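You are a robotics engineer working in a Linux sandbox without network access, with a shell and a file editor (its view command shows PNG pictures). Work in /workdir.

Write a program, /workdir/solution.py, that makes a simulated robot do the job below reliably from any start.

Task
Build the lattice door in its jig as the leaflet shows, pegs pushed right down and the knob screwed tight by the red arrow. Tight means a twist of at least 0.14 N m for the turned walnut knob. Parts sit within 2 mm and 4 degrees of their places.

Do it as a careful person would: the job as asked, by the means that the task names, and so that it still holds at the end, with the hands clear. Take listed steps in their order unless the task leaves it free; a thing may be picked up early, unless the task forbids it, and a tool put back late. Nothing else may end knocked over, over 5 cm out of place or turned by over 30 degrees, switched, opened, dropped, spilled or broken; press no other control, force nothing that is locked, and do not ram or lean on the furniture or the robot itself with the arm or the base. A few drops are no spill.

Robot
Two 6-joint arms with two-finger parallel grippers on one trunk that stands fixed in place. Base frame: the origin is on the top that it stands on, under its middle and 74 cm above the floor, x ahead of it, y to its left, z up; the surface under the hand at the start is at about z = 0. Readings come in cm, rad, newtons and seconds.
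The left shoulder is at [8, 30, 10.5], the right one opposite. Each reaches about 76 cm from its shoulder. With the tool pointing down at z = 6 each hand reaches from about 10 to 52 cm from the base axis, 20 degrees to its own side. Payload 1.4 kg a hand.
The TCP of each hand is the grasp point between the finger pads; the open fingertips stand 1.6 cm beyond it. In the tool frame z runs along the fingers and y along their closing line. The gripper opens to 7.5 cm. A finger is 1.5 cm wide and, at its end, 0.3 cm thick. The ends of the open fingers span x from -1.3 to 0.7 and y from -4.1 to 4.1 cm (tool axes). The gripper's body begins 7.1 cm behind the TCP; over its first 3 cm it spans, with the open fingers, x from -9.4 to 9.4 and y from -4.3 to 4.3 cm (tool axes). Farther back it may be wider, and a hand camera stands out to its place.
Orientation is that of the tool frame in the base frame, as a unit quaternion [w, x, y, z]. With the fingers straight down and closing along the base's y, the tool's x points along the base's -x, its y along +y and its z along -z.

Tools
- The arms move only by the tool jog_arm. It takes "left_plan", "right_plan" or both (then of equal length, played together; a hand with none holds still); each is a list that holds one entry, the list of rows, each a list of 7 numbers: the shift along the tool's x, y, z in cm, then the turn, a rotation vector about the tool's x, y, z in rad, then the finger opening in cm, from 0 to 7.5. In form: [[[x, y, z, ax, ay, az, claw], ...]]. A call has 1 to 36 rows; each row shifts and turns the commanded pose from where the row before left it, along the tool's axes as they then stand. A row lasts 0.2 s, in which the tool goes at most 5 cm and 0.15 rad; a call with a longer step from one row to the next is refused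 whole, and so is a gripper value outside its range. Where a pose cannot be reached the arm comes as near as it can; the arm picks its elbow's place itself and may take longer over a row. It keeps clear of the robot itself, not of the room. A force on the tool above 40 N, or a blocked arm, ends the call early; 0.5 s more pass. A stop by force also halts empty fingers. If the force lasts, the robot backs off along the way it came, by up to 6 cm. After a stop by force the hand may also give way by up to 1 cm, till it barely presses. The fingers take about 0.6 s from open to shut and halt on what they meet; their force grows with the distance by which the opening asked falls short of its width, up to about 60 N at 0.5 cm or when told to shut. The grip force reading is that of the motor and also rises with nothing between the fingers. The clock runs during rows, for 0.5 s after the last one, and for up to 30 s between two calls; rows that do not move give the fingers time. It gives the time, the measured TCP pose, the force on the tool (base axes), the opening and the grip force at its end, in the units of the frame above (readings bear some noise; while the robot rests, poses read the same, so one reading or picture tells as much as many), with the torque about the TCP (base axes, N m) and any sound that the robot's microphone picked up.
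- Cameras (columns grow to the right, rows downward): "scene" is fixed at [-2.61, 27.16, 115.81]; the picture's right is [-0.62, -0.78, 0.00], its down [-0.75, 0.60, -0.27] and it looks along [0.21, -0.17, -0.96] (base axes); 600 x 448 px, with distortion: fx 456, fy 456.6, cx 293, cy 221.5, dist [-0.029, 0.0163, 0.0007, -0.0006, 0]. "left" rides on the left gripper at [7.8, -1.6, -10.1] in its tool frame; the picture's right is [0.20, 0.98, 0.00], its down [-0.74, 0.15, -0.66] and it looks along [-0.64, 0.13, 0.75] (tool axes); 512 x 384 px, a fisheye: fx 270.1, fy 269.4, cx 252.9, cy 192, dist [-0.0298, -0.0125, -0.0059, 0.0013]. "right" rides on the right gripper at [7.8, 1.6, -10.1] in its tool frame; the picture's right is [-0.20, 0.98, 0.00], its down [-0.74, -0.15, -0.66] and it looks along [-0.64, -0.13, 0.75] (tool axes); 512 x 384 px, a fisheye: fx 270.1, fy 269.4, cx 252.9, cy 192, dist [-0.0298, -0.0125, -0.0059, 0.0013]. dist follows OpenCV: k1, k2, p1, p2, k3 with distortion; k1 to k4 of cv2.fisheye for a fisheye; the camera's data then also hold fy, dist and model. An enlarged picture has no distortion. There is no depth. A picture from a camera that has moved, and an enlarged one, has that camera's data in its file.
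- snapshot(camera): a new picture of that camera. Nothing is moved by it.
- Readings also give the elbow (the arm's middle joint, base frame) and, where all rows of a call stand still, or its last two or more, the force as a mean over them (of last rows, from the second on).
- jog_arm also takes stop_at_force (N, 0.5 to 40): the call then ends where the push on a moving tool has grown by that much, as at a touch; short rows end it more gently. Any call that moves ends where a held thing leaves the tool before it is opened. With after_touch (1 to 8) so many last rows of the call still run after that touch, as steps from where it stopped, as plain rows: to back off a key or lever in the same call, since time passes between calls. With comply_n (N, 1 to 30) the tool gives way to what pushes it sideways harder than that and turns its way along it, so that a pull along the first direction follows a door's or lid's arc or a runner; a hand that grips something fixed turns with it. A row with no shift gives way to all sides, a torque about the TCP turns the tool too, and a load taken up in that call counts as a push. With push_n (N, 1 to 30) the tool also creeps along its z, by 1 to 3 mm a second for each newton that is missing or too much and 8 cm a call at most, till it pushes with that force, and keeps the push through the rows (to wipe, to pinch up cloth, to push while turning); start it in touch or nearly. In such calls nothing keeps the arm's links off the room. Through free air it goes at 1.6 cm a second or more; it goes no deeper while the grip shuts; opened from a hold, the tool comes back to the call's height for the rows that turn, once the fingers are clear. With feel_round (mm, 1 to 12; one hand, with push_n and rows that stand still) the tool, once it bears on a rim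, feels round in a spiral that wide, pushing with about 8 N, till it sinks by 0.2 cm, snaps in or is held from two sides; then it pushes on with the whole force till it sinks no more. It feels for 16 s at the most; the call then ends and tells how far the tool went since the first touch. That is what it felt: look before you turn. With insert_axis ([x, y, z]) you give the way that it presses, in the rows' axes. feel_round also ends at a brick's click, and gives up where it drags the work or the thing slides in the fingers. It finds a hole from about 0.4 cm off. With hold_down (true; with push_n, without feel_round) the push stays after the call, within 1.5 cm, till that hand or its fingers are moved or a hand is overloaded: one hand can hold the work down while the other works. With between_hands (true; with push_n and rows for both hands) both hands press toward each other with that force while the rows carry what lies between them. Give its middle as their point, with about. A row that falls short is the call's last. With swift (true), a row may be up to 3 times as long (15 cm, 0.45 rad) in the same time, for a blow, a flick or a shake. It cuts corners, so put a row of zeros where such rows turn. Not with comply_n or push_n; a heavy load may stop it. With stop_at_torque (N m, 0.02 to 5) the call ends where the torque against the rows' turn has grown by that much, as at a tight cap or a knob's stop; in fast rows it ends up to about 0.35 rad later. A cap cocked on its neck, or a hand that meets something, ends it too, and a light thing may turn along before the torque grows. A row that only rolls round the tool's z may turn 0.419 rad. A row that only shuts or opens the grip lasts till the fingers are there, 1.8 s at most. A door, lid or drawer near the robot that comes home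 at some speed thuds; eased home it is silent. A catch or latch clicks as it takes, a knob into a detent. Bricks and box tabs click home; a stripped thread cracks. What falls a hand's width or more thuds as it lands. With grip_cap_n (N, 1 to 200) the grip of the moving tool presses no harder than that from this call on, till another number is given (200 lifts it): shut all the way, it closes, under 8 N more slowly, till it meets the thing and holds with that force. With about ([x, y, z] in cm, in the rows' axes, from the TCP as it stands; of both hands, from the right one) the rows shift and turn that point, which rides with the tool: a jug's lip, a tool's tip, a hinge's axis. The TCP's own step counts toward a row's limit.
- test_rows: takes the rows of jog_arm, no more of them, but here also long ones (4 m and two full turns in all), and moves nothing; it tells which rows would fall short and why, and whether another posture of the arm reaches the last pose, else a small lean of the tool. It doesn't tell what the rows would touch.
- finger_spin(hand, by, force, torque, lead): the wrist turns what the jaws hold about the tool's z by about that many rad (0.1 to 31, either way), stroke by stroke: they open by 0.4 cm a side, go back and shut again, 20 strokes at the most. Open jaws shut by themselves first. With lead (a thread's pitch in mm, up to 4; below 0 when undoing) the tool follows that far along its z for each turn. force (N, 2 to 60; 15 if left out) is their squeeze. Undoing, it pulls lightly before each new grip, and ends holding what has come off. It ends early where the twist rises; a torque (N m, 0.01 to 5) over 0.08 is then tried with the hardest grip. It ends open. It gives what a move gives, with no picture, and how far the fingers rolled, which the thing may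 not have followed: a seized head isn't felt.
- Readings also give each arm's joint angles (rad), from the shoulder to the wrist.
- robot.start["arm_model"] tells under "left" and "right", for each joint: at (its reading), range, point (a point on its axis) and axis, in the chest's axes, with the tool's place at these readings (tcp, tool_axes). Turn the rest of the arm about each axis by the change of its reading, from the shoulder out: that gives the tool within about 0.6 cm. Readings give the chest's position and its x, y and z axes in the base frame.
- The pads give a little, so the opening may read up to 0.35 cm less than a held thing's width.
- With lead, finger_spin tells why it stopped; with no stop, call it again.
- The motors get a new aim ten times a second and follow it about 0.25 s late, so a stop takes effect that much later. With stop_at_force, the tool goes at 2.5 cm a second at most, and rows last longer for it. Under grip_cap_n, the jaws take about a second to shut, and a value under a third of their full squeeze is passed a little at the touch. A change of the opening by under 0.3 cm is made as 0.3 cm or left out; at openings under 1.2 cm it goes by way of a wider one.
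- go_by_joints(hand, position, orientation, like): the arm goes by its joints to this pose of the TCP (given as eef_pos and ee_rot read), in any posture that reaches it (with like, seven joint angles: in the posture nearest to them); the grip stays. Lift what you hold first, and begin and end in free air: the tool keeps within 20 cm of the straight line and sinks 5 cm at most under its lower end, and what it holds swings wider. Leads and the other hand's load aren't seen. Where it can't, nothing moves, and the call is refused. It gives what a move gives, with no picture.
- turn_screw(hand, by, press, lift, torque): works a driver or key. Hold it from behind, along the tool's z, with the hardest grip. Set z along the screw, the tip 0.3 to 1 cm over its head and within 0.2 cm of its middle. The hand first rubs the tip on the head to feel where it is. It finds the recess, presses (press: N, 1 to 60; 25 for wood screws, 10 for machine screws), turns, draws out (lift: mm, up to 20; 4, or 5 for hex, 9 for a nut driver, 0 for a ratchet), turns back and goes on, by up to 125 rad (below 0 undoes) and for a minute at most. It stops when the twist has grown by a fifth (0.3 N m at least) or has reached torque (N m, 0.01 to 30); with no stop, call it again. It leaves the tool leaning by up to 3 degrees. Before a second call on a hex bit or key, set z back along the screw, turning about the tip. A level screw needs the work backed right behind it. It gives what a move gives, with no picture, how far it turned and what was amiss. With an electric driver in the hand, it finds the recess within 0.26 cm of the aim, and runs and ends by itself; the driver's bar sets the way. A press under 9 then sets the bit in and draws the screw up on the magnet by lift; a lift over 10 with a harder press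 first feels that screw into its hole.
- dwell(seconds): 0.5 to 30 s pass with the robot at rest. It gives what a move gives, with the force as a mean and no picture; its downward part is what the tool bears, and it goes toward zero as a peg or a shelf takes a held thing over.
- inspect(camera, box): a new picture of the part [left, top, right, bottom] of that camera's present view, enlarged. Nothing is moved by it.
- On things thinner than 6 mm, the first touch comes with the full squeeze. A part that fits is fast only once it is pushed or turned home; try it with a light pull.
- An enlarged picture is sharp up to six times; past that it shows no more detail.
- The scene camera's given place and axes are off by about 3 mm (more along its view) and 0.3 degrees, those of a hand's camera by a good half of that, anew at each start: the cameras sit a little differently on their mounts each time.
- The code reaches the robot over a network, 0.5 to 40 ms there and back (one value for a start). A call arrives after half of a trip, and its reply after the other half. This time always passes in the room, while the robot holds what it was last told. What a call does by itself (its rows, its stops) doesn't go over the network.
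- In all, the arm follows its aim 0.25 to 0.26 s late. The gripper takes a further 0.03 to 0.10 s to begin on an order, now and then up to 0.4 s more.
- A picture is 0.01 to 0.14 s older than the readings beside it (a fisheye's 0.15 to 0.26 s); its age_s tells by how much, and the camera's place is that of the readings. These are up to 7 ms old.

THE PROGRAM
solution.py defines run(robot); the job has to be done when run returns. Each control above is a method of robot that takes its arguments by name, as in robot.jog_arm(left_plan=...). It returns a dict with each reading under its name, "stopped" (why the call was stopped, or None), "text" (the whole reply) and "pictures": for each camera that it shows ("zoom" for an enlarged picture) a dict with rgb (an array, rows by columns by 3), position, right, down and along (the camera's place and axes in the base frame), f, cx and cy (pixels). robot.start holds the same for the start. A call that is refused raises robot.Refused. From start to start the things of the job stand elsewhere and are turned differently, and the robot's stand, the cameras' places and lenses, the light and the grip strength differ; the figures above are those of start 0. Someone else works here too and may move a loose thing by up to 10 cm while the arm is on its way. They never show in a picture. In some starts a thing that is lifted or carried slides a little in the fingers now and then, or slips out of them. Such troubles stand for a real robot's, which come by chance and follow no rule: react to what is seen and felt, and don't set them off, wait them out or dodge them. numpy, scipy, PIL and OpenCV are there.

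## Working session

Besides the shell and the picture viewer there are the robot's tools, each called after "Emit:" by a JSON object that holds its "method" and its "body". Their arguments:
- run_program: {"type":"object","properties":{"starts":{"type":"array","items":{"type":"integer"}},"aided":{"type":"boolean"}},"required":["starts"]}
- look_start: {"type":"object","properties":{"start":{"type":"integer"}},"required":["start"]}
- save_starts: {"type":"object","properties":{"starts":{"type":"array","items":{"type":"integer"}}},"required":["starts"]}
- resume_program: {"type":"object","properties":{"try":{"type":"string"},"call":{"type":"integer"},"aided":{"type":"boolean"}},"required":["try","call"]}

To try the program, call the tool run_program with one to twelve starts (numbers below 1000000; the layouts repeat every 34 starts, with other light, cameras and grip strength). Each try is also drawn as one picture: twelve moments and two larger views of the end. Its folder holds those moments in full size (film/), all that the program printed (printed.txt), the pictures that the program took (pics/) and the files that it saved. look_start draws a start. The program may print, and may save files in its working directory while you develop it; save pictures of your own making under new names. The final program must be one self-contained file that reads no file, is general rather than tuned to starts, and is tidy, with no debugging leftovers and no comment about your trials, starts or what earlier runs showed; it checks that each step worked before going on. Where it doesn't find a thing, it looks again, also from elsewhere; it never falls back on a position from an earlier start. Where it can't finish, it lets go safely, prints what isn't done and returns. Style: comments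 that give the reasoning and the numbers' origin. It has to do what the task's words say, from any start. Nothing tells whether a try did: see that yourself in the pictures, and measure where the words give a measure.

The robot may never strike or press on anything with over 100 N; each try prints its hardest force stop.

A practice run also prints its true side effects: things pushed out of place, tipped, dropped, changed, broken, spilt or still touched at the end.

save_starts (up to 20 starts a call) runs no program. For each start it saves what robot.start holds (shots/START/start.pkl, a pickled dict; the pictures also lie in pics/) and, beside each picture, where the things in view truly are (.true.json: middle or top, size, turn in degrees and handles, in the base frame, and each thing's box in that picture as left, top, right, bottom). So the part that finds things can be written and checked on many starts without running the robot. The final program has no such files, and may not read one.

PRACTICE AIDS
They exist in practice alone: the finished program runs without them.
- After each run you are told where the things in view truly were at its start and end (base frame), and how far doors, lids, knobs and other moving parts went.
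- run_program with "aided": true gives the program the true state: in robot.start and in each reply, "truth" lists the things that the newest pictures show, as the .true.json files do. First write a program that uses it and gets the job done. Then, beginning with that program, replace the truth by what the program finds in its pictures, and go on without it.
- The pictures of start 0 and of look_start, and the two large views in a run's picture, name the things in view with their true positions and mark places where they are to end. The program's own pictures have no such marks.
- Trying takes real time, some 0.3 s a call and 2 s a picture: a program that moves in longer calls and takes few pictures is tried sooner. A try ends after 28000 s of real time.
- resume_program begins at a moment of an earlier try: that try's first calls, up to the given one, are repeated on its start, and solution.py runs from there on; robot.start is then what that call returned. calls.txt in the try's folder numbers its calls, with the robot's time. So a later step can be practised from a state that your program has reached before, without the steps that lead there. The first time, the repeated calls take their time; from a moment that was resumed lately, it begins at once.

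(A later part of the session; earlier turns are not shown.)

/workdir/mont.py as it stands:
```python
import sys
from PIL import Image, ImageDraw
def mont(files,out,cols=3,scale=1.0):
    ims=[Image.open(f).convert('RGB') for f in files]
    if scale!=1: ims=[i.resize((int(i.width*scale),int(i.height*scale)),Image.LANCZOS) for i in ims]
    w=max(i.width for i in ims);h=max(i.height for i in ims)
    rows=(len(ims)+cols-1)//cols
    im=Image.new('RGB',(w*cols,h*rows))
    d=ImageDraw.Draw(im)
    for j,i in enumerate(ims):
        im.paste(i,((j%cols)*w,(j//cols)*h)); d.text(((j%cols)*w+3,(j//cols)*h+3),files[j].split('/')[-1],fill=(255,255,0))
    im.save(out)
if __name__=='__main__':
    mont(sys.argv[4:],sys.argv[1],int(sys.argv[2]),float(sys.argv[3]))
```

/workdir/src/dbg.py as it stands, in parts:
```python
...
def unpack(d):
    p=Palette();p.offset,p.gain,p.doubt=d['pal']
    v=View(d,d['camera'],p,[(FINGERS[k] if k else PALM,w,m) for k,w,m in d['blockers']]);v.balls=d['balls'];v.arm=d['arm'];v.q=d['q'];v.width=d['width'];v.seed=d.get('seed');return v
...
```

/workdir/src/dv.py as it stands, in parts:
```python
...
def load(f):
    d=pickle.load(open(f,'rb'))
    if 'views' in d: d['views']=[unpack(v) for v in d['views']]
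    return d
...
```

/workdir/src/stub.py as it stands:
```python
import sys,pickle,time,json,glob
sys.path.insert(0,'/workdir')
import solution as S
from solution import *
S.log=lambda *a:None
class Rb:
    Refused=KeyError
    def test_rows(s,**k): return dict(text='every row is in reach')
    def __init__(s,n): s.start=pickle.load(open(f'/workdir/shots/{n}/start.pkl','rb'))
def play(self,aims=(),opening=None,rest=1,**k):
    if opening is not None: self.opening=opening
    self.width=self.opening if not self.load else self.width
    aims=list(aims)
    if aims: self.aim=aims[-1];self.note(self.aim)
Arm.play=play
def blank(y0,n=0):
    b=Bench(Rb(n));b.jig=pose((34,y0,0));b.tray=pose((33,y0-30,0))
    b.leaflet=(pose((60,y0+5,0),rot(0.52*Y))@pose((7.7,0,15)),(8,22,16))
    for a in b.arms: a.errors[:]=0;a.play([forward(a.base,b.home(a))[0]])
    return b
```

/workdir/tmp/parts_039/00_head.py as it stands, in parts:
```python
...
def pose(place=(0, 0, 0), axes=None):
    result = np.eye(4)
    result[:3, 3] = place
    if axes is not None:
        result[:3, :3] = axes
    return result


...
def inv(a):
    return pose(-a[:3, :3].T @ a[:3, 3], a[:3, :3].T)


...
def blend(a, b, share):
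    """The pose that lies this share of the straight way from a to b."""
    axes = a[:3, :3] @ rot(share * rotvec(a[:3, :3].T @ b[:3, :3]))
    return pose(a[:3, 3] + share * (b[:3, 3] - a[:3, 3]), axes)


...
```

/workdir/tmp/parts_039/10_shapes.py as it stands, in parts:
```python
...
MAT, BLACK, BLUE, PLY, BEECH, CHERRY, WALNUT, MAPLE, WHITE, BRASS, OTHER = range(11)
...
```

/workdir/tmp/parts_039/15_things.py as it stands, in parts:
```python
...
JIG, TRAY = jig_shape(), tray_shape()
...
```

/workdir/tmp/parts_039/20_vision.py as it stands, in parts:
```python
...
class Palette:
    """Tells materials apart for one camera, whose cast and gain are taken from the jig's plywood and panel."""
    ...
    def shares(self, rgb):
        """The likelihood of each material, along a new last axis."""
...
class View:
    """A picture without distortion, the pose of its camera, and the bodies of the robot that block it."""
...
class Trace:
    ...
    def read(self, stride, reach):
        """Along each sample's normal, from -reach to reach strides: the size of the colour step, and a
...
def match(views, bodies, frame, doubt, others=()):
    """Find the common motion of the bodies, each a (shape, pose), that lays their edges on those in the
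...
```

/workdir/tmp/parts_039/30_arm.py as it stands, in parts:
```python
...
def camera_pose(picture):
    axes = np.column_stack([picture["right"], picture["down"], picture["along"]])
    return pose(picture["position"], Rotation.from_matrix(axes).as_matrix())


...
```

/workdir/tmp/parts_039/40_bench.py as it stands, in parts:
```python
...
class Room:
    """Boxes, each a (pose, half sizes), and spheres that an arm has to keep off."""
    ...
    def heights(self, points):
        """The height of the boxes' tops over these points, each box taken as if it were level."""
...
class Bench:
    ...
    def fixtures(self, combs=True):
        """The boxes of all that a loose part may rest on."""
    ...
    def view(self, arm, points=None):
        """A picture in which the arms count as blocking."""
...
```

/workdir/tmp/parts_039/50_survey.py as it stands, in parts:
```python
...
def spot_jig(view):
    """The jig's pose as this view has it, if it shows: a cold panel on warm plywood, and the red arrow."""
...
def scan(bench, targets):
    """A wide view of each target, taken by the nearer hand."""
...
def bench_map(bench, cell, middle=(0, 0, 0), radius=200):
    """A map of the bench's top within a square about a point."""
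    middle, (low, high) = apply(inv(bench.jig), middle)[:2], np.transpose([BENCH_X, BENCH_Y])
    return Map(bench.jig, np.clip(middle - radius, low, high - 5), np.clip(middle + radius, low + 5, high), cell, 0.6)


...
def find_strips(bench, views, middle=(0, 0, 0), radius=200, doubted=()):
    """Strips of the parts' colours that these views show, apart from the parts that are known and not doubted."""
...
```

```bash
cd /workdir; for s in 32 22 5 9; do echo == $s; grep -v "cal \|bearings\|round\|spot\|mount" runs/040_start$s/log.txt | cut -c1-190 | awk '/WEDGE|NOW/{p=1} p' | head -70; done
```

```text
== 32
  64 WEDGE left
  66   sight 0.51 92 [ 0.045 -0.082 -0.054  0.086 -0.061  0.192] arm [ 0.004 -0.005  0.027] ends (np.True_, array([0.  , 0.58]), array([ 0, 66]))
  67   sight 0.54 71 [-0.048  0.002 -0.015  0.107 -0.027 -0.21 ] arm [-0.043  0.005 -0.007] ends (np.True_, array([0.  , 0.64]), array([ 0, 69]))
  68   shove [-0.034 -0.021  0.15 ] [0.1, -0.9, 1.2]
  69   shove [-0.057 -0.723  0.171] [0.9, -2.0, 1.2]
  69   shove [-0.043 -1.156  0.184] [0.5, -2.3, 1.2]
  79 id [38.116 -9.258  1.5  ] 2 [('short', '+z', 998, (689, 354, 0.3, 0.1)), ('long ', '+z', 801, (666, 170, 0.3, 0.2)), ('short', '-z', 758, (662, 144, 0.3, 0.1)), ('long ', '-z', 744, (37
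  84 id [55.266 -9.27   0.6  ] 2 [('short', '+z', 1911, (1123, 799, 0.1, 0.3)), ('long ', '-z', 1870, (1104, 779, 0.1, 0.4)), ('short', '+z', 1794, (798, 1123, 0.3, 0.2)), ('long ', '-z', 17
  92 id [44.65   1.771  1.23 ] 3 [] []
 102 id [39.26   1.386  0.6  ] 3 [('brace', '+z', 876, (533, 346, 0.1, 0.1)), ('brace', '+z', 866, (342, 527, 0.1, 0.1)), ('brace', '+y', 281, (257, 70, 0.3, 0.9)), ('brace', '+y', 223, (82,
 108 id [41.31  15.061  1.995] 3 [] []
 108 [0, 0, 0, 2, 2, 2, 0, 0] lon+z(35,-6,1.5) bra+z(52,1,0.6) lon+z(12,4,0.6) sho+z(35,-9,1.5) sho+z(58,-13,0.6) bra+z(39,1,0.6)
 108 NOW brace +z [  4.227 -15.213   0.6  ] 2 take 99.0
 126 SHOVE brace left cost 4.8 [[34.8, 0.6, 1.7], [34.7, 1.3, 1.7], [42.6, 0.5, 1.7]] [-0.034  0.999 -0.   ]
 130   sight 0.54 82 [-0.114 -0.146 -0.011  0.166 -0.088 -0.009] arm [0.007 0.008 0.013] ends (np.True_, array([0.33, 0.46]), array([60, 65]))
 130   sight 0.54 80 [ 0.05  -0.013 -0.014  0.166 -0.061  0.04 ] arm [-0.041  0.007  0.013] ends (np.True_, array([0.41, 0.45]), array([55, 62]))
 131   shove [ 0.05  -0.658  0.176] [0.8, -2.0, 1.7]
 132   shove [-0.492 -0.178  0.026] [-1.9, 0.4, 0.9]
 132   shove [-0.77   0.005  0.029] [-1.8, 1.0, 0.3]
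 132   shove [-0.838  0.056  0.034] [-2.1, -0.1, 0.8]
 133   shove [-0.555  0.05   0.043] [-1.6, 0.5, 1.0]
 133   shove [-0.425  0.013  0.064] [2.0, -4.3, 1.2]
 134   shove [-0.58   0.088 -0.022] [-4.6, 5.3, 1.4]
 134   shove [-0.421  0.153  0.028] [-2.3, 1.5, -0.6]
 134   shove [-0.487  0.093  0.021] [-2.5, 0.9, 0.0]
 143 id [27.598 12.954  1.995] 3 [] []
 143 [0, 0, 0, 2, 2, 1, 0, 0] lon+z(35,-6,1.5) bra+z(52,1,0.6) lon+z(12,4,0.6) sho+z(35,-9,1.5) sho+z(58,-13,0.6)
 143 NOW brace +z [ 17.605 -15.955   0.6  ] 103 take 2.1
 144 CARRY (np.float64(2.4300000000000006), 'left', 2.0)
 145   sight 0.50 97 [-0.118  0.093 -0.008 -0.182 -0.176 -0.115] arm [0.006 0.005 0.081] ends (np.True_, array([0.63, 0.59]), array([ 73, 105]))
 146   sight 0.49 106 [-0.004  0.031  0.013 -0.178 -0.076 -0.06 ] arm [ 0.021  0.025 -0.03 ] ends (np.True_, array([0.55, 0.56]), array([ 85, 125]))
 147   grasp miss [-0.014  0.028 -0.071  0.075 -0.164  0.107] sag [ 0.028 -0.112 -0.357] 0.0
 148   width 0.28 0.4 59.0
 149   hold 0.60 51 [-0.069 -0.     0.023 -0.692 -0.869  0.661] sd [0.031 0.014 0.073 0.221 0.668 0.232]
 151   hold 0.55 51 [-0.015  0.067 -0.057 -0.075 -0.653  0.166] sd [0.038 0.019 0.095 0.243 0.858 0.279]
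 153   set down [-0.034 -0.027  0.257  0.162  0.063  0.419]
 154 GOT IT
== 22
  59 NOW long bar -y [  7.902 -16.723   0.25 ] 1 take 2.7
  73 SHOVE long bar left cost 3.6 [[29.0, 5.5, 1.7], [29.0, 4.8, 1.7], [36.8, 5.4, 1.7]] [-0.025  1.    -0.   ]
  76   sight 0.74 746 [-0.09  -0.014 -0.061 -0.212  0.119  0.102] arm [-0.004  0.005 -0.095] ends (np.True_, array([0.92, 0.81]), array([80, 83]))
  77   sight 0.76 688 [ 0.011 -0.003 -0.006 -0.08  -0.011  0.021] arm [-0.015  0.007 -0.009] ends (np.True_, array([0.94, 0.  ]), array([39,  0]))
  78   shove [0.028 0.158 0.065] [0.0, 0.1, 0.1]
  79   shove [-0.444  0.137  0.065] [-1.1, 0.8, 0.8]
  79   shove [-0.209  0.026  0.152] [-2.0, 0.5, 1.0]
  80   shove [-0.207  0.036  0.021] [-1.3, 0.3, 0.4]
  80   shove [-0.259 -0.035  0.002] [-0.6, 0.0, 0.9]
  81   shove [-0.514  0.047  0.02 ] [-2.1, 0.5, 1.1]
  81   shove [-0.398 -0.115  0.015] [-1.1, 0.5, -0.7]
  81   shove [-0.469 -0.016  0.012] [-1.9, 1.0, 0.0]
  82   shove [-0.51   0.014 -0.018] [-2.0, 1.3, 0.4]
  90 id [31.818 -3.897  1.5  ] 2 [('short', '+z', 741, (363, 384, 0.1, 0.1)), ('short', '+z', 738, (385, 359, 0.1, 0.1)), ('short', '-z', 732, (541, 211, 0.2, 0.2)), ('short', '-z', 641, (30
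  96 id [42.956 -7.843  1.05 ] 3 [] []
 100 id [ 50.011 -11.672   0.6  ] 2 [('short', '+z', 1106, (688, 498, 0.2, 0.8)), ('short', '-z', 990, (611, 500, 0.4, 0.5)), ('short', '-z', 936, (510, 640, 0.5, 0.3)), ('short', '+z', 864,
 105 id [55.618 -4.7    0.6  ] 2 [('brace', '+z', 762, (515, 277, 0.2, 0.7)), ('brace', '+z', 740, (267, 519, 0.3, 0.6))] []
 109   SYNC right False [-0.004  0.828 -0.145 -1.834 -0.365 -0.372]
 114 id [43.11   1.355  1.05 ] 2 [('long ', '+y', 2634, (1504, 1345, 0.3, 0.4)), ('short', '-y', 2484, (1140, 1501, 0.3, 0.3)), ('short', '-y', 2466, (1505, 1157, 0.3, 0.3)), ('short', '-y',
 122 id [24.494  7.058  1.2  ] 3 [] []
 122 [0, 0, 0, 2, 2, 2, 0, 0] bra+z(13,-1,0.6) sho+z(32,-4,1.5) sho+z(50,-18,0.6) bra+z(56,-5,0.6) lon-y(47,5,0.3) lon+z(32,-1,1.5)
 122 NOW long bar -y [ 13.963 -17.152   0.25 ] -3 take 1.3
 143 CARRY (np.float64(1.9250000000000005), 'left', 2.0)
 145   sight 0.88 400 [ 0.251  0.016 -0.032 -0.149  0.187 -0.163] arm [-0.011  0.001  0.075] ends (np.True_, array([0.  , 0.49]), array([ 0, 37]))
 146   sight 0.82 445 [ 0.029  0.012  0.033 -0.139 -0.092  0.033] arm [-0.021 -0.036  0.053] ends (np.True_, array([0.  , 0.54]), array([ 0, 40]))
 148   grasp miss [-0.022  0.034 -0.128 -0.237  0.042 -0.027] sag [ 0.038 -0.113 -0.699] 0.3
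 148   width 1.07 1.2 54.3
 150   hold 0.63 224 [-0.023 -0.022  0.087  0.09   0.159 -0.304] sd [0.011 0.007 0.022 0.422 0.118 0.186]
 152   hold 0.67 222 [ 0.116  0.128 -0.035  0.379  0.07  -0.024] sd [0.01  0.007 0.022 0.432 0.111 0.194]
 154   set down [-0.22   0.294  0.044 -0.171  0.131 -0.602]
 155 GOT IT
== 5
  61 WEDGE right
  64   sight 0.66 89 [-0.091  0.05  -0.029  0.202  0.197  0.543] arm [0.016 0.008 0.182] ends (np.True_, array([0.61, 0.73]), array([59, 59]))
  65   sight 0.69 90 [-0.026  0.002 -0.01  -0.049  0.103  0.041] arm [0.039 0.011 0.053] ends (np.True_, array([0.66, 0.62]), array([68, 66]))
  66   shove [ 0.007 -0.051  0.077] [-0.1, -0.4, 0.2]
  66   shove [-0.043  0.021  0.085] [-1.2, -1.5, -0.2]
  66   shove [-0.072 -0.571  0.072] [-0.2, -2.9, 0.1]
  74 id [31.174  7.732  0.752] 2 [('brace', '+z', 648, (442, 225, 0.2, 0.1)), ('brace', '+z', 462, (319, 264, 0.6, 0.2)), ('brace', '+y', 250, (56, 197, 0.1, 0.4))] []
  81 id [15.507 20.171  0.6  ] 2 [('short', '-z', 1651, (810, 962, 0.3, 0.1)), ('short', '-z', 1645, (960, 812, 0.3, 0.1)), ('long ', '+z', 1642, (793, 964, 0.3, 0.1)), ('long ', '+z', 1636,
  81 [0, 0, 0, 1, 2, 1, 0, 0] lon+z(32,0,1.5) sho+z(47,6,0.6) bra+z(31,8,0.6) sho-z(16,26,0.6)
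  81 NOW brace +z [ -1.224 -15.39    0.6  ] 177 take 4.8
 111 SHOVE brace left cost 3.2 [[35.5, 6.7, 1.7], [35.5, 7.4, 1.7], [20.7, 7.8, 1.7]] [ 0.048  0.999 -0.   ]
 114   sight 0.51 114 [ 0.025  0.157  0.    -0.199 -0.034 -0.363] arm [ 0.002  0.009 -0.022] ends (np.True_, array([0.5 , 0.53]), array([53, 61]))
 115   sight 0.50 112 [ 0.014 -0.004 -0.005 -0.149  0.004  0.023] arm [ 0.014 -0.005  0.01 ] ends (np.True_, array([0.51, 0.5 ]), array([54, 64]))
 116   shove [ 0.036 -0.56  -0.057] [1.4, -2.4, 2.1]
 117   shove [ 0.689 -0.433 -0.044] [1.6, -0.8, 1.2]
 117   shove [ 0.781 -0.397 -0.032] [2.2, -1.5, 0.6]
 117   shove [ 0.875 -0.28  -0.016] [1.9, -0.4, 1.4]
 118   shove [ 0.901 -0.263 -0.031] [2.2, -1.4, 1.8]
 118   shove [ 1.034 -0.226  0.011] [2.8, -1.0, 0.2]
 127 id [27.66  7.85  0.6 ] 2 [('brace', '+z', 644, (465, 196, 0.2, 0.1)), ('brace', '+z', 316, (221, 128, 0.4, 0.2)), ('brace', '+y', 275, (225, 57, 0.2, 0.6))] []
 127 [0, 0, 0, 1, 2, 1, 0, 0] lon+z(32,0,1.5) sho+z(47,6,0.6) sho-z(16,26,0.6) bra+z(28,8,0.6)
 128 NOW brace +z [ -4.54  -15.368   0.6  ] 179 take 5.9
 172 SHOVE brace left cost 3.2 [[32.2, 7.0, 1.7], [32.2, 7.7, 1.7], [21.4, 7.6, 1.7]] [ 0.023  1.    -0.   ]
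 173   sight 0.50 112 [ 0.027  0.115 -0.005 -0.147  0.025 -0.282] arm [0.001 0.006 0.01 ] ends (np.True_, array([0.41, 0.54]), array([53, 61]))
 174   sight 0.64 84 [ 0.043 -0.03  -0.011 -0.144 -0.019  0.082] arm [ 0.037 -0.03   0.027] ends (np.True_, array([0.41, 0.56]), array([48, 65]))
 175   shove [ 0.03  -0.527  0.004] [0.2, -0.4, 1.5]
 175   shove [ 0.845 -0.462  0.014] [2.7, -2.1, 0.4]
 176   shove [ 1.101 -0.405  0.02 ] [2.6, -1.7, 0.8]
 184 id [20.371  0.033  1.05 ] 2 [('short', '-z', 839, (351, 494, 0.1, 0.1)), ('short', '-z', 780, (433, 352, 0.1, 0.1)), ('short', '+z', 734, (455, 298, 0.2, 0.2)), ('short', '+z', 693, (31
 191 id [27.646  7.873  0.6  ] 3 [('brace', '+z', 759, (295, 464, 0.0, 0.1)), ('brace', '+z', 747, (465, 282, 0.0, 0.0)), ('brace', '+y', 205, (199, 49, 0.2, 1.1)), ('brace', '+y', 185, (41,
 197 id [20.283 16.454  0.914] 3 [] []
 197 [0, 0, 0, 1, 2, 1, 0, 0] sho+z(47,6,0.6) sho-z(16,26,0.6) lon+z(32,0,1.5) bra+z(28,8,0.6)
 197 NOW brace +z [ -4.658 -15.313   0.6  ] -1 take 99.0
 224 SHOVE brace left cost 6.2 [[31.4, 7.1, 1.6], [31.5, 7.8, 1.6], [20.6, 7.6, 1.6]] [ 0.019  1.    -0.   ]
 226   sight 0.45 112 [ 0.039 -0.225  0.016  0.196 -0.091 -0.047] arm [-0.004  0.013 -0.086] ends (np.True_, array([0.49, 0.41]), array([64, 57]))
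 227   sight 0.51 92 [ 0.035  0.031 -0.01   0.122 -0.028  0.247] arm [-0.033 -0.03   0.02 ] ends (np.True_, array([0.46, 0.31]), array([66, 51]))
 228   shove [-0.092 -0.57   0.035] [-1.5, -1.5, 1.8]
 228   shove [ 0.778 -0.536  0.042] [1.6, -2.7, 0.6]
 229   shove [ 0.919 -0.492  0.087] [1.5, -1.8, 0.8]
 236 id [26.924  7.839  0.6  ] 2 [('brace', '+z', 649, (456, 209, 0.2, 0.1)), ('brace', '+y', 331, (283, 64, 0.2, 0.7)), ('brace', '+z', 313, (133, 283, 0.6, 0.3)), ('brace', '+y', 211, (56,
 243 id [20.318 16.208  1.8  ] 3 [] []
 248 id [39.798 19.805  1.991] 3 [] []
 254 id [45.947 16.515  0.6  ] 3 [] []
 254 [0, 0, 0, 1, 2, 1, 0, 0] sho+z(47,6,0.6) sho-z(16,26,0.6) lon+z(32,0,1.5) bra+z(27,8,0.6)
 254 NOW brace +z [ -5.433 -15.378   0.6  ] 180 take 99.0
 301 SHOVE brace right cost 8.3 [[31.3, 6.5, 1.8], [31.3, 7.2, 1.8], [20.5, 6.9, 1.8]] [-0.003 -0.825 -0.565]
 305   sight 0.80 114 [ 0.219 -0.212 -0.018 -0.242 -0.169 -0.132] arm [ 0.013 -0.009  0.098] ends (np.True_, array([0.87, 0.76]), array([72, 78]))
 306   sight 0.85 114 [ 0.012 -0.016 -0.004 -0.085 -0.053 -0.029] arm [ 0.014 -0.011  0.01 ] ends (np.True_, array([0.86, 0.88]), array([74, 80]))
 307   shove [-0.084 -0.598  0.036] [-0.7, -2.9, 2.4]
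 307   shove [ 0.728 -0.604 -0.099] [2.4, -2.1, 2.7]
 307   shove [ 1.551 -0.564 -0.09 ] [3.5, -1.6, 2.3]
== 9
  59 WEDGE right
  61   sight 0.87 371 [ 0.095  0.02  -0.008 -0.072 -0.003  0.151] arm [-0.005 -0.001  0.055] ends (np.True_, array([0.  , 0.88]), array([ 0, 14]))
  63   sight 0.86 343 [ 0.012 -0.006 -0.001 -0.177 -0.056 -0.03 ] arm [-0.013  0.006  0.001] ends (np.True_, array([0., 0.]), array([0, 0]))
  64   shove [ 0.046 -0.013  0.039] [0.3, -0.5, 0.5]
  64   shove [ 0.136 -0.147 -0.031] [0.0, -1.0, 1.3]
  64   shove [ 0.124 -0.771  0.024] [0.6, -3.1, -0.3]
  71 id [ 22.669 -33.652   0.6  ] 2 [('long ', '+z', 1497, (570, 931, 0.1, 0.1)), ('long ', '+z', 1475, (918, 561, 0.1, 0.1)), ('long ', '-z', 1347, (502, 851, 0.1, 0.1)), ('long ', '-z', 13
  77 id [ 16.499 -46.792   0.6  ] 2 [('brace', '+z', 1022, (562, 564, 0.4, 0.1)), ('brace', '+z', 1021, (561, 560, 0.4, 0.1)), ('brace', '+y', 301, (349, 104, 0.8, 0.4)), ('brace', '+y', 114
  82 id [ 32.552 -47.03    1.5  ] 2 [('short', '+z', 735, (296, 469, 0.2, 0.1)), ('short', '+z', 659, (377, 287, 0.1, 0.1)), ('short', '-z', 572, (238, 341, 0.1, 0.1)), ('short', '-z', 522, 
  87 id [ 32.6   -50.131   1.5  ] 2 [('short', '+z', 770, (308, 483, 0.2, 0.1)), ('short', '+z', 693, (388, 307, 0.1, 0.1)), ('short', '-z', 665, (519, 157, 0.2, 0.1)), ('short', '-z', 506, 
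  94 id [ 37.779 -33.413   1.213] 3 [] []
  94 [0, 0, 0, 2, 2, 2, 0, 0] lon+z(33,-41,1.5) bra+z(14,-41,0.6) lon+z(22,-34,0.6) bra+z(16,-47,0.6) sho+z(33,-47,1.5) sho+z(33,-50,1.5)
  95 NOW long bar +z [-11.033 -15.433   0.6  ] 179 take 2.9
 153 SHOVE long bar right cost 3.8 [[33.8, -34.5, 1.7], [33.8, -33.8, 1.7], [26.0, -34.0, 1.7]] [ 0.016  1.    -0.   ]
 156   sight 0.53 679 [-0.011  0.044 -0.004  0.178 -0.042 -0.1  ] arm [-0.001  0.002  0.011] ends (np.True_, array([0.39, 0.  ]), array([72,  0]))
 157   sight 0.61 498 [ 0.013  0.014 -0.01   0.028 -0.055  0.044] arm [0.01  0.01  0.027] ends (np.True_, array([0.35, 0.  ]), array([86,  0]))
 158   shove [ 0.122 -0.297  0.017] [0.8, -1.3, 2.0]
 158   shove [ 0.845 -0.277  0.04 ] [3.7, -1.5, -0.4]
 159   shove [ 0.989 -0.255  0.039] [0.9, -0.4, 0.7]
 166 id [ 25.792 -33.555   0.707] 2 [('long ', '+z', 1304, (511, 798, 0.1, 0.0)), ('long ', '+z', 1288, (787, 506, 0.1, 0.0)), ('long ', '-z', 1179, (454, 731, 0.1, 0.1)), ('long ', '-z', 11
 167 [0, 0, 0, 2, 2, 2, 0, 0] lon+z(33,-41,1.5) bra+z(14,-41,0.6) bra+z(16,-47,0.6) sho+z(33,-47,1.5) sho+z(33,-50,1.5) lon+z(22,-34,0.6)
 171 NOW long bar +z [-11.787 -15.44    0.6  ] -1 take 3.5
 171 CARRY (np.float64(2.6149999999999998), 'right', 2.0)
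 173   sight 0.74 377 [ 0.034  0.01  -0.001  0.424  0.022 -0.015] arm [-0.001 -0.003  0.011] ends (np.True_, array([0.64, 0.  ]), array([91,  0]))
 175   sight 0.71 352 [-0.006 -0.021  0.001  0.117 -0.005 -0.092] arm [0.007 0.017 0.002] ends (np.True_, array([0.66, 0.  ]), array([97,  0]))
 175   grasp miss [-0.01  -0.031  0.01   0.056 -0.056  0.024] sag [ 0.     0.066 -0.085] 0.0
 176   width 0.42 0.5 57.7
 177   hold 0.65 149 [-0.058 -0.045 -0.045  0.057  0.267 -0.069] sd [0.026 0.008 0.053 0.288 0.735 0.146]
 180   hold 0.72 149 [ 0.014  0.065 -0.003 -0.409 -0.016 -0.11 ] sd [0.029 0.009 0.06  0.281 0.823 0.153]
 182   set down [-0.026  0.102  1.699  0.981  0.395 -0.54 ]
 182 TROUBLE something lies under the long bar
 188   hold 0.71 149 [-0.004 -0.002  0.012 -0.129 -0.147 -0.075] sd [0.031 0.009 0.065 0.294 0.89  0.146]
 190   set down [-0.106 -0.158  1.422 -0.921  0.233  0.129]
 190 TROUBLE something lies under the long bar
 194   hold 0.73 148 [-0.015 -0.011  0.097 -0.115 -2.362  0.134] sd [0.033 0.01  0.072 0.294 0.864 0.145]
 196   set down [-0.037 -0.05   0.073 -0.415  0.141  0.01 ]
 206 id [20.009 -0.809  0.6  ] 2 [('studd', '+z', 2350, (1335, 1052, 0.1, 0.2)), ('studd', '+z', 2345, (1049, 1333, 0.2, 0.2)), ('plain', '+z', 2306, (1038, 1305, 0.2, 0.2)), ('plain', '+z',
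 211 id [19.434  5.255  0.6  ] 2 [('long ', '+z', 1932, (945, 1013, 0.1, 0.0)), ('long ', '+z', 1921, (1013, 934, 0.1, 0.0)), ('long ', '-z', 1735, (845, 913, 0.1, 0.0)), ('long ', '-z', 172
 222 id [31.484  9.87   0.6  ] 2 [('rail', '+z', 2424, (1238, 1314, 0.3, 0.1)), ('rail', '+z', 2424, (1242, 1313, 0.3, 0.1)), ('rail', '+z', 2422, (1316, 1237, 0.3, 0.1)), ('rail', '+z', 241
 234 id [31.988 21.961  0.6  ] 2 [('rail', '+z', 2388, (1327, 1194, 0.3, 0.0)), ('rail', '+z', 2387, (1197, 1324, 0.3, 0.0)), ('rail', '+z', 2216, (1164, 1073, 0.1, 0.2)), ('rail', '+z', 221
 234 [1, 0, 2, 2, 2, 2, 0, 0] lon+z(33,-41,1.5) bra+z(14,-41,0.6) bra+z(16,-47,0.6) sho+z(33,-47,1.5) sho+z(33,-50,1.5) stu+z(20,-1,0.8) lon+z(20,5,0.6) rai+z(33,9,0.8) rai+z(37,22,0.8)
 249 id [24.415  8.88   0.6  ] 2 [('rail', '+z', 2193, (1092, 1240, 0.3, 0.0)), ('rail', '+z', 2184, (1091, 1228, 0.3, 0.0)), ('rail', '+z', 2179, (1092, 1227, 0.3, 0.0)), ('rail', '+z', 217
 249 [1, 0, 3, 2, 2, 2, 0, 0] lon+z(33,-41,1.5) bra+z(14,-41,0.6) bra+z(16,-47,0.6) sho+z(33,-47,1.5) sho+z(33,-50,1.5) stu+z(20,-1,0.8) lon+z(20,5,0.6) rai+z(33,9,0.8) rai+z(37,22,0.8) rai+
 252 [1, 0, 3, 2, 2, 2, 0, 0] lon+z(33,-41,1.5) bra+z(14,-41,0.6) bra+z(16,-47,0.6) sho+z(33,-47,1.5) sho+z(33,-50,1.5) stu+z(20,-1,0.8) lon+z(20,5,0.6) rai+z(33,9,0.8) rai+z(37,22,0.8) rai+
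 252 NOW long bar +z [ -0.481 -22.384   1.5  ] 179 take 0.5
 253 CARRY (np.float64(1.7102386634444506), 'right', 2.0)
 256   sight 0.58 376 [-0.11   0.117 -0.014  0.998  0.222  0.04 ] arm [-0.008  0.01   0.065] ends (np.True_, array([0.74, 0.56]), array([16, 50]))
 258   sight 0.47 386 [ 0.021  0.02   0.01   1.442 -0.052  0.11 ] arm [ 0.019  0.019 -0.073] ends (np.True_, array([0.66, 0.59]), array([19, 63]))
 259   grasp miss [ 0.051  0.02   0.055  0.26  -0.046  0.001] sag [ 0.078  0.044 -0.113] 0.0
 259   width 0.43 0.5 57.9
 261   hold 0.51 189 [-0.01   0.005 -0.004 -0.059  0.181  0.088] sd [0.006 0.01  0.069 0.297 0.565 0.083]
 264   hold 0.59 189 [ 0.012 -0.034 -0.02  -0.125  0.125 -0.176] sd [0.006 0.012 0.083 0.303 0.687 0.104]
 266   set down [-0.104  0.062  0.38  -0.054  0.305 -0.056]
 266 GOT IT
```

```bash
cd /workdir; ls runs/040_start32/pics | tail -22 | grep png; ls runs/040_start32/*.jpg | tail; grep -n "" runs/040_start32/log.txt | sed -n '/SHOVE/,$p' | cut -c1-150 | grep -v "shove"
```

```text
233_zoom.png
236_zoom.png
237_zoom.png
241_zoom.png
242_zoom.png
245_zoom.png
246_zoom.png
257_zoom.png
259_zoom.png
267_zoom.png
270_zoom.png
runs/040_start32/d0006_sight.jpg
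runs/040_start32/d0007_id.jpg
runs/040_start32/d0008_id.jpg
runs/040_start32/d0009_id.jpg
runs/040_start32/d0010_sight.jpg
runs/040_start32/d0011_sight.jpg
runs/040_start32/d0012_sight.jpg
runs/040_start32/d0013_sight.jpg
runs/040_start32/d0014_hold.jpg
runs/040_start32/d0015_hold.jpg
64: 126 SHOVE brace left cost 4.8 [[34.8, 0.6, 1.7], [34.7, 1.3, 1.7], [42.6, 0.5, 1.7]] [-0.034  0.999 -0.   ]
65: 130   sight 0.54 82 [-0.114 -0.146 -0.011  0.166 -0.088 -0.009] arm [0.007 0.008 0.013] ends (np.True_, array([0.33, 0.46]), array([60, 65]))
66: 130   sight 0.54 80 [ 0.05  -0.013 -0.014  0.166 -0.061  0.04 ] arm [-0.041  0.007  0.013] ends (np.True_, array([0.41, 0.45]), array([55, 62]))
76: 136   bearings left 2 0.58 710 [-0.033  0.006 -0.209]
77: 138   bearings left 1 0.55 446 [ 0.01   0.054 -0.104]
78: 142   bearings left 1 0.78 195 [ 0.021  0.05  -0.041]
79: 143 id [27.598 12.954  1.995] 3 [] []
80: 143 [0, 0, 0, 2, 2, 1, 0, 0] lon+z(35,-6,1.5) bra+z(52,1,0.6) lon+z(12,4,0.6) sho+z(35,-9,1.5) sho+z(58,-13,0.6)
81: 143 NOW brace +z [ 17.605 -15.955   0.6  ] 103 take 2.1
82: 144 CARRY (np.float64(2.4300000000000006), 'left', 2.0)
83: 145   sight 0.50 97 [-0.118  0.093 -0.008 -0.182 -0.176 -0.115] arm [0.006 0.005 0.081] ends (np.True_, array([0.63, 0.59]), array([ 73, 105]))
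84: 146   sight 0.49 106 [-0.004  0.031  0.013 -0.178 -0.076 -0.06 ] arm [ 0.021  0.025 -0.03 ] ends (np.True_, array([0.55, 0.56]), array([ 85, 125])
85: 147   grasp miss [-0.014  0.028 -0.071  0.075 -0.164  0.107] sag [ 0.028 -0.112 -0.357] 0.0
86: 148   width 0.28 0.4 59.0
87: 149   hold 0.60 51 [-0.069 -0.     0.023 -0.692 -0.869  0.661] sd [0.031 0.014 0.073 0.221 0.668 0.232]
88: 151   hold 0.55 51 [-0.015  0.067 -0.057 -0.075 -0.653  0.166] sd [0.038 0.019 0.095 0.243 0.858 0.279]
89: 153   set down [-0.034 -0.027  0.257  0.162  0.063  0.419]
90: 154 GOT IT
```

```bash
cd /workdir; ls runs/040_start32/pics | grep png | tr '\n' ' ' | tail -c 600; echo; grep -n "inspect" runs/040_start32/calls.txt | tail -22 | cut -c1-150
```

```text
g 131_zoom.png 132_zoom.png 135_zoom.png 138_zoom.png 148_zoom.png 149_zoom.png 154_zoom.png 155_zoom.png 159_zoom.png 160_zoom.png 163_zoom.png 164_zoom.png 167_zoom.png 168_zoom.png 175_zoom.png 176_zoom.png 179_zoom.png 180_zoom.png 183_zoom.png 184_zoom.png 188_zoom.png 189_zoom.png 192_zoom.png 193_zoom.png 196_zoom.png 197_zoom.png 201_zoom.png 202_zoom.png 205_zoom.png 206_zoom.png 209_zoom.png 210_zoom.png 214_zoom.png 216_zoom.png 232_zoom.png 233_zoom.png 236_zoom.png 237_zoom.png 241_zoom.png 242_zoom.png 245_zoom.png 246_zoom.png 257_zoom.png 259_zoom.png 267_zoom.png 270_zoom.png 
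171:171 208.1 s inspect
172:172 208.1 s inspect
175:175 212.4 s inspect
176:176 212.4 s inspect
179:179 217.7 s inspect
180:180 217.7 s inspect
183:183 219.4 s inspect
184:184 219.4 s inspect
187:187 238.6 s inspect
189:189 240.2 s inspect
204:204 257.6 s inspect
205:205 257.7 s inspect
208:208 260.7 s inspect
209:209 260.8 s inspect
212:212 264.1 s inspect
213:213 264.1 s inspect
216:216 266.1 s inspect
217:217 266.1 s inspect
228:228 269.7 s inspect
230:230 271.5 s inspect
237:237 278.5 s inspect
240:240 281.9 s inspect
```

```bash
cd /workdir/runs/040_start32/pics; python3 /workdir/mont.py /workdir/tmp/m.png 2 1.2 232_zoom.png 233_zoom.png; python3 -c "
from PIL import Image;print(Image.open('232_zoom.png').size)"
```

```text
(512, 512)
```

View /workdir/tmp/m.png

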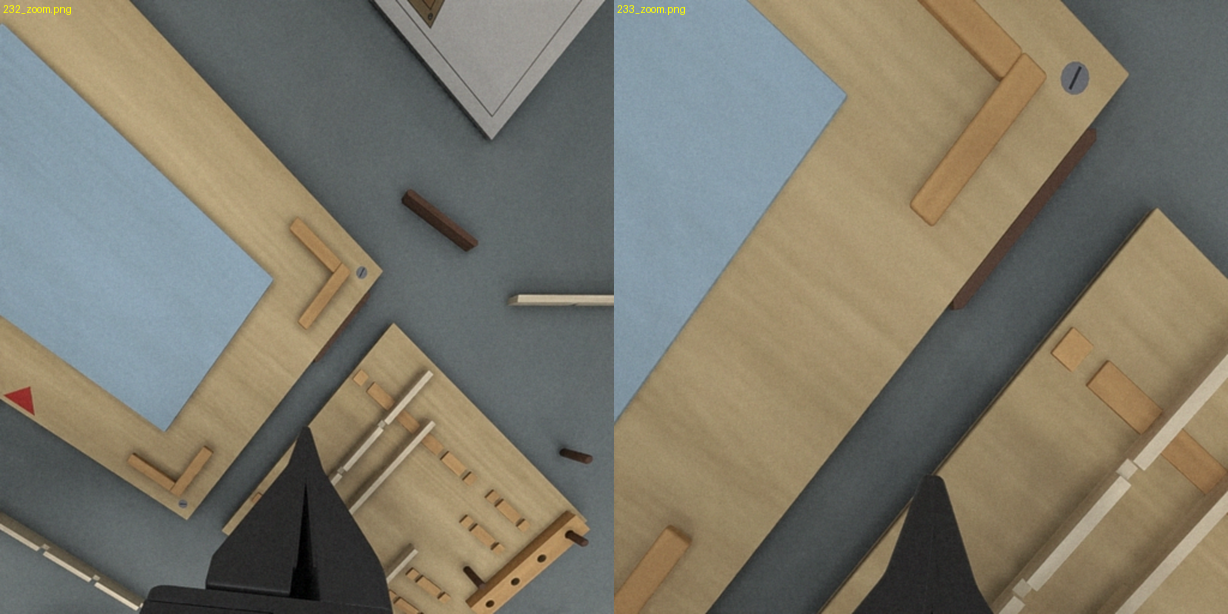

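```bash
cd /workdir; cat > src/t29.py <<'E'
exec(open('/workdir/src/stub.py').read())
from PIL import Image
S.dump=lambda *a:None
b=blank(17.1);b.jig=pose((34.1,17.1,0));b.tray=b.jig@pose((-.6,-31.6,0));b.leaflet=None
V=[]
pal=Palette()
for n in (232,233):
    d=json.load(open(f'runs/040_start32/pics/{n}_zoom.json'));d['rgb']=np.array(Image.open(f'runs/040_start32/pics/{n}_zoom.png').convert('RGB'))
    v=View(d,camera_pose(d),pal)
    if n==232:
        j=spot_jig(v);M=b.jig@inv(j)
    v.camera=M@v.camera
    f=match([v],[(JIG,b.jig)],b.jig,[.1,.1,.1,.005,.005,.005]);v.camera=inv(f.motion)@v.camera;print(f.score,v.camera[:3,3])
    V.append(v)
for vs in (V[::-1],V[:1],V[1:]):
    print([(s.material,np.round(s.middle,1).tolist(),round(s.length,1)) for s in find_strips(b,vs,(39,1.5,0),18) if s.material==WALNUT])
chart=bench_map(b,.2,(39,1.5,0),18);chart.points[:,2]+=Room(b.fixtures(False)).heights(chart.points)
for v in V:
    sh,_=chart.blend([v],lambda view,rgb,px:view.palette.shares(rgb)[:,[CHERRY,WALNUT]].sum(1,keepdims=True))
    P=chart.points.reshape(*chart.shape,3);i=np.abs(P[:,0,0]-42).argmin();j=np.abs(P[0,:,1]-2).argmin()
    print(P[i,j-5:j+5,1:].T);print(sh[i-3:i+3,j-5:j+5,0].round(1))
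E
python3 src/t29.py
```

```text
0.6716614580139375 [36.825  3.308 27.489]
0.494881041298384 [36.848  3.371 27.523]
[(6, [42.1, 1.8, 0.6], np.float64(5.6)), (6, [51.7, 1.0, 0.6], np.float64(6.2))]
[(6, [42.0, 1.8, 0.6], np.float64(5.4)), (6, [51.7, 1.0, 0.6], np.float64(6.2))]
[(6, [41.9, 1.8, 0.6], np.float64(6.0))]
[[0.9 1.1 1.3 1.5 1.7 1.9 2.1 2.3 2.5 2.7]
 [0.6 0.6 0.6 0.6 0.6 0.6 0.6 1.8 1.8 1.8]]
[[0.  0.  0.  0.  0.6 1.  0.  0.  0.  0. ]
 [0.  0.  0.  0.  0.5 1.  0.  0.  0.  0. ]
 [0.  0.  0.  0.  0.5 1.  0.  0.  0.  0. ]
 [0.  0.  0.  0.  0.7 1.  0.  0.  0.  0. ]
 [0.  0.  0.  0.  0.9 1.  0.  0.  0.  0. ]
 [0.  0.  0.  0.  0.9 1.  0.  0.  0.  0. ]]
[[0.9 1.1 1.3 1.5 1.7 1.9 2.1 2.3 2.5 2.7]
 [0.6 0.6 0.6 0.6 0.6 0.6 0.6 1.8 1.8 1.8]]
[[0.  0.  0.  0.  1.  1.  0.  0.  0.  0. ]
 [0.  0.  0.  0.  1.  1.  0.  0.  0.  0. ]
 [0.  0.  0.  0.  0.9 1.  0.  0.  0.  0. ]
 [0.  0.  0.  0.  1.  1.  0.  0.  0.  0. ]
 [0.  0.  0.  0.  1.  1.  0.  0.  0.  0. ]
 [0.  0.  0.  0.  1.  1.  0.  0.  0.  0. ]]
```

```bash
cd /workdir; cat > src/t30.py <<'E'
exec(open('/workdir/src/stub.py').read())
bm=S.bench_map
for run in sys.argv[1:]:
    d=pickle.load(open('/workdir/runs/%s/scan.pkl'%run,'rb'))
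    V=[unpack(v) for v in d['views']];b=blank(d['jig'][1,3]);b.jig,b.tray,b.leaflet=d['jig'],d['tray'],d['leaflet']
    out=[]
    for cell in (.2,.14):
        S.bench_map=lambda bench,c,*a:bm(bench,cell,*a)
        t=time.time();st=list(find_strips(b,[V[i] for i in d['scan']]));out.append((cell,[sum(s.material==m for s in st) for m in (CHERRY,MAPLE,WALNUT)],round(time.time()-t,1)))
    print(run,out,flush=True)
E
nproc; python3 src/t30.py 039_start{17,18,19,20,21,23,25,26,27,28,32,33}
```

```text
2
039_start17 [(0.2, [4, 8, 12], 1.2), (0.14, [4, 10, 15], 2.9)]
039_start18 [(0.2, [4, 11, 15], 1.4), (0.14, [4, 12, 18], 2.7)]
039_start19 [(0.2, [4, 6, 11], 1.2), (0.14, [4, 9, 16], 2.4)]
039_start20 [(0.2, [4, 8, 11], 1.0), (0.14, [4, 9, 17], 2.4)]
039_start21 [(0.2, [4, 8, 12], 1.1), (0.14, [4, 7, 19], 2.1)]
039_start23 [(0.2, [4, 10, 11], 1.3), (0.14, [4, 10, 18], 2.7)]
039_start25 [(0.2, [4, 7, 12], 1.0), (0.14, [4, 9, 18], 2.2)]
039_start26 [(0.2, [4, 8, 12], 1.3), (0.14, [4, 10, 16], 2.6)]
039_start27 [(0.2, [4, 11, 12], 1.3), (0.14, [4, 13, 18], 2.7)]
039_start28 [(0.2, [4, 7, 11], 1.3), (0.14, [4, 12, 16], 2.7)]
039_start32 [(0.2, [4, 7, 11], 1.2), (0.14, [4, 7, 16], 2.3)]
039_start33 [(0.2, [4, 7, 12], 1.2), (0.14, [4, 13, 17], 2.6)]
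```

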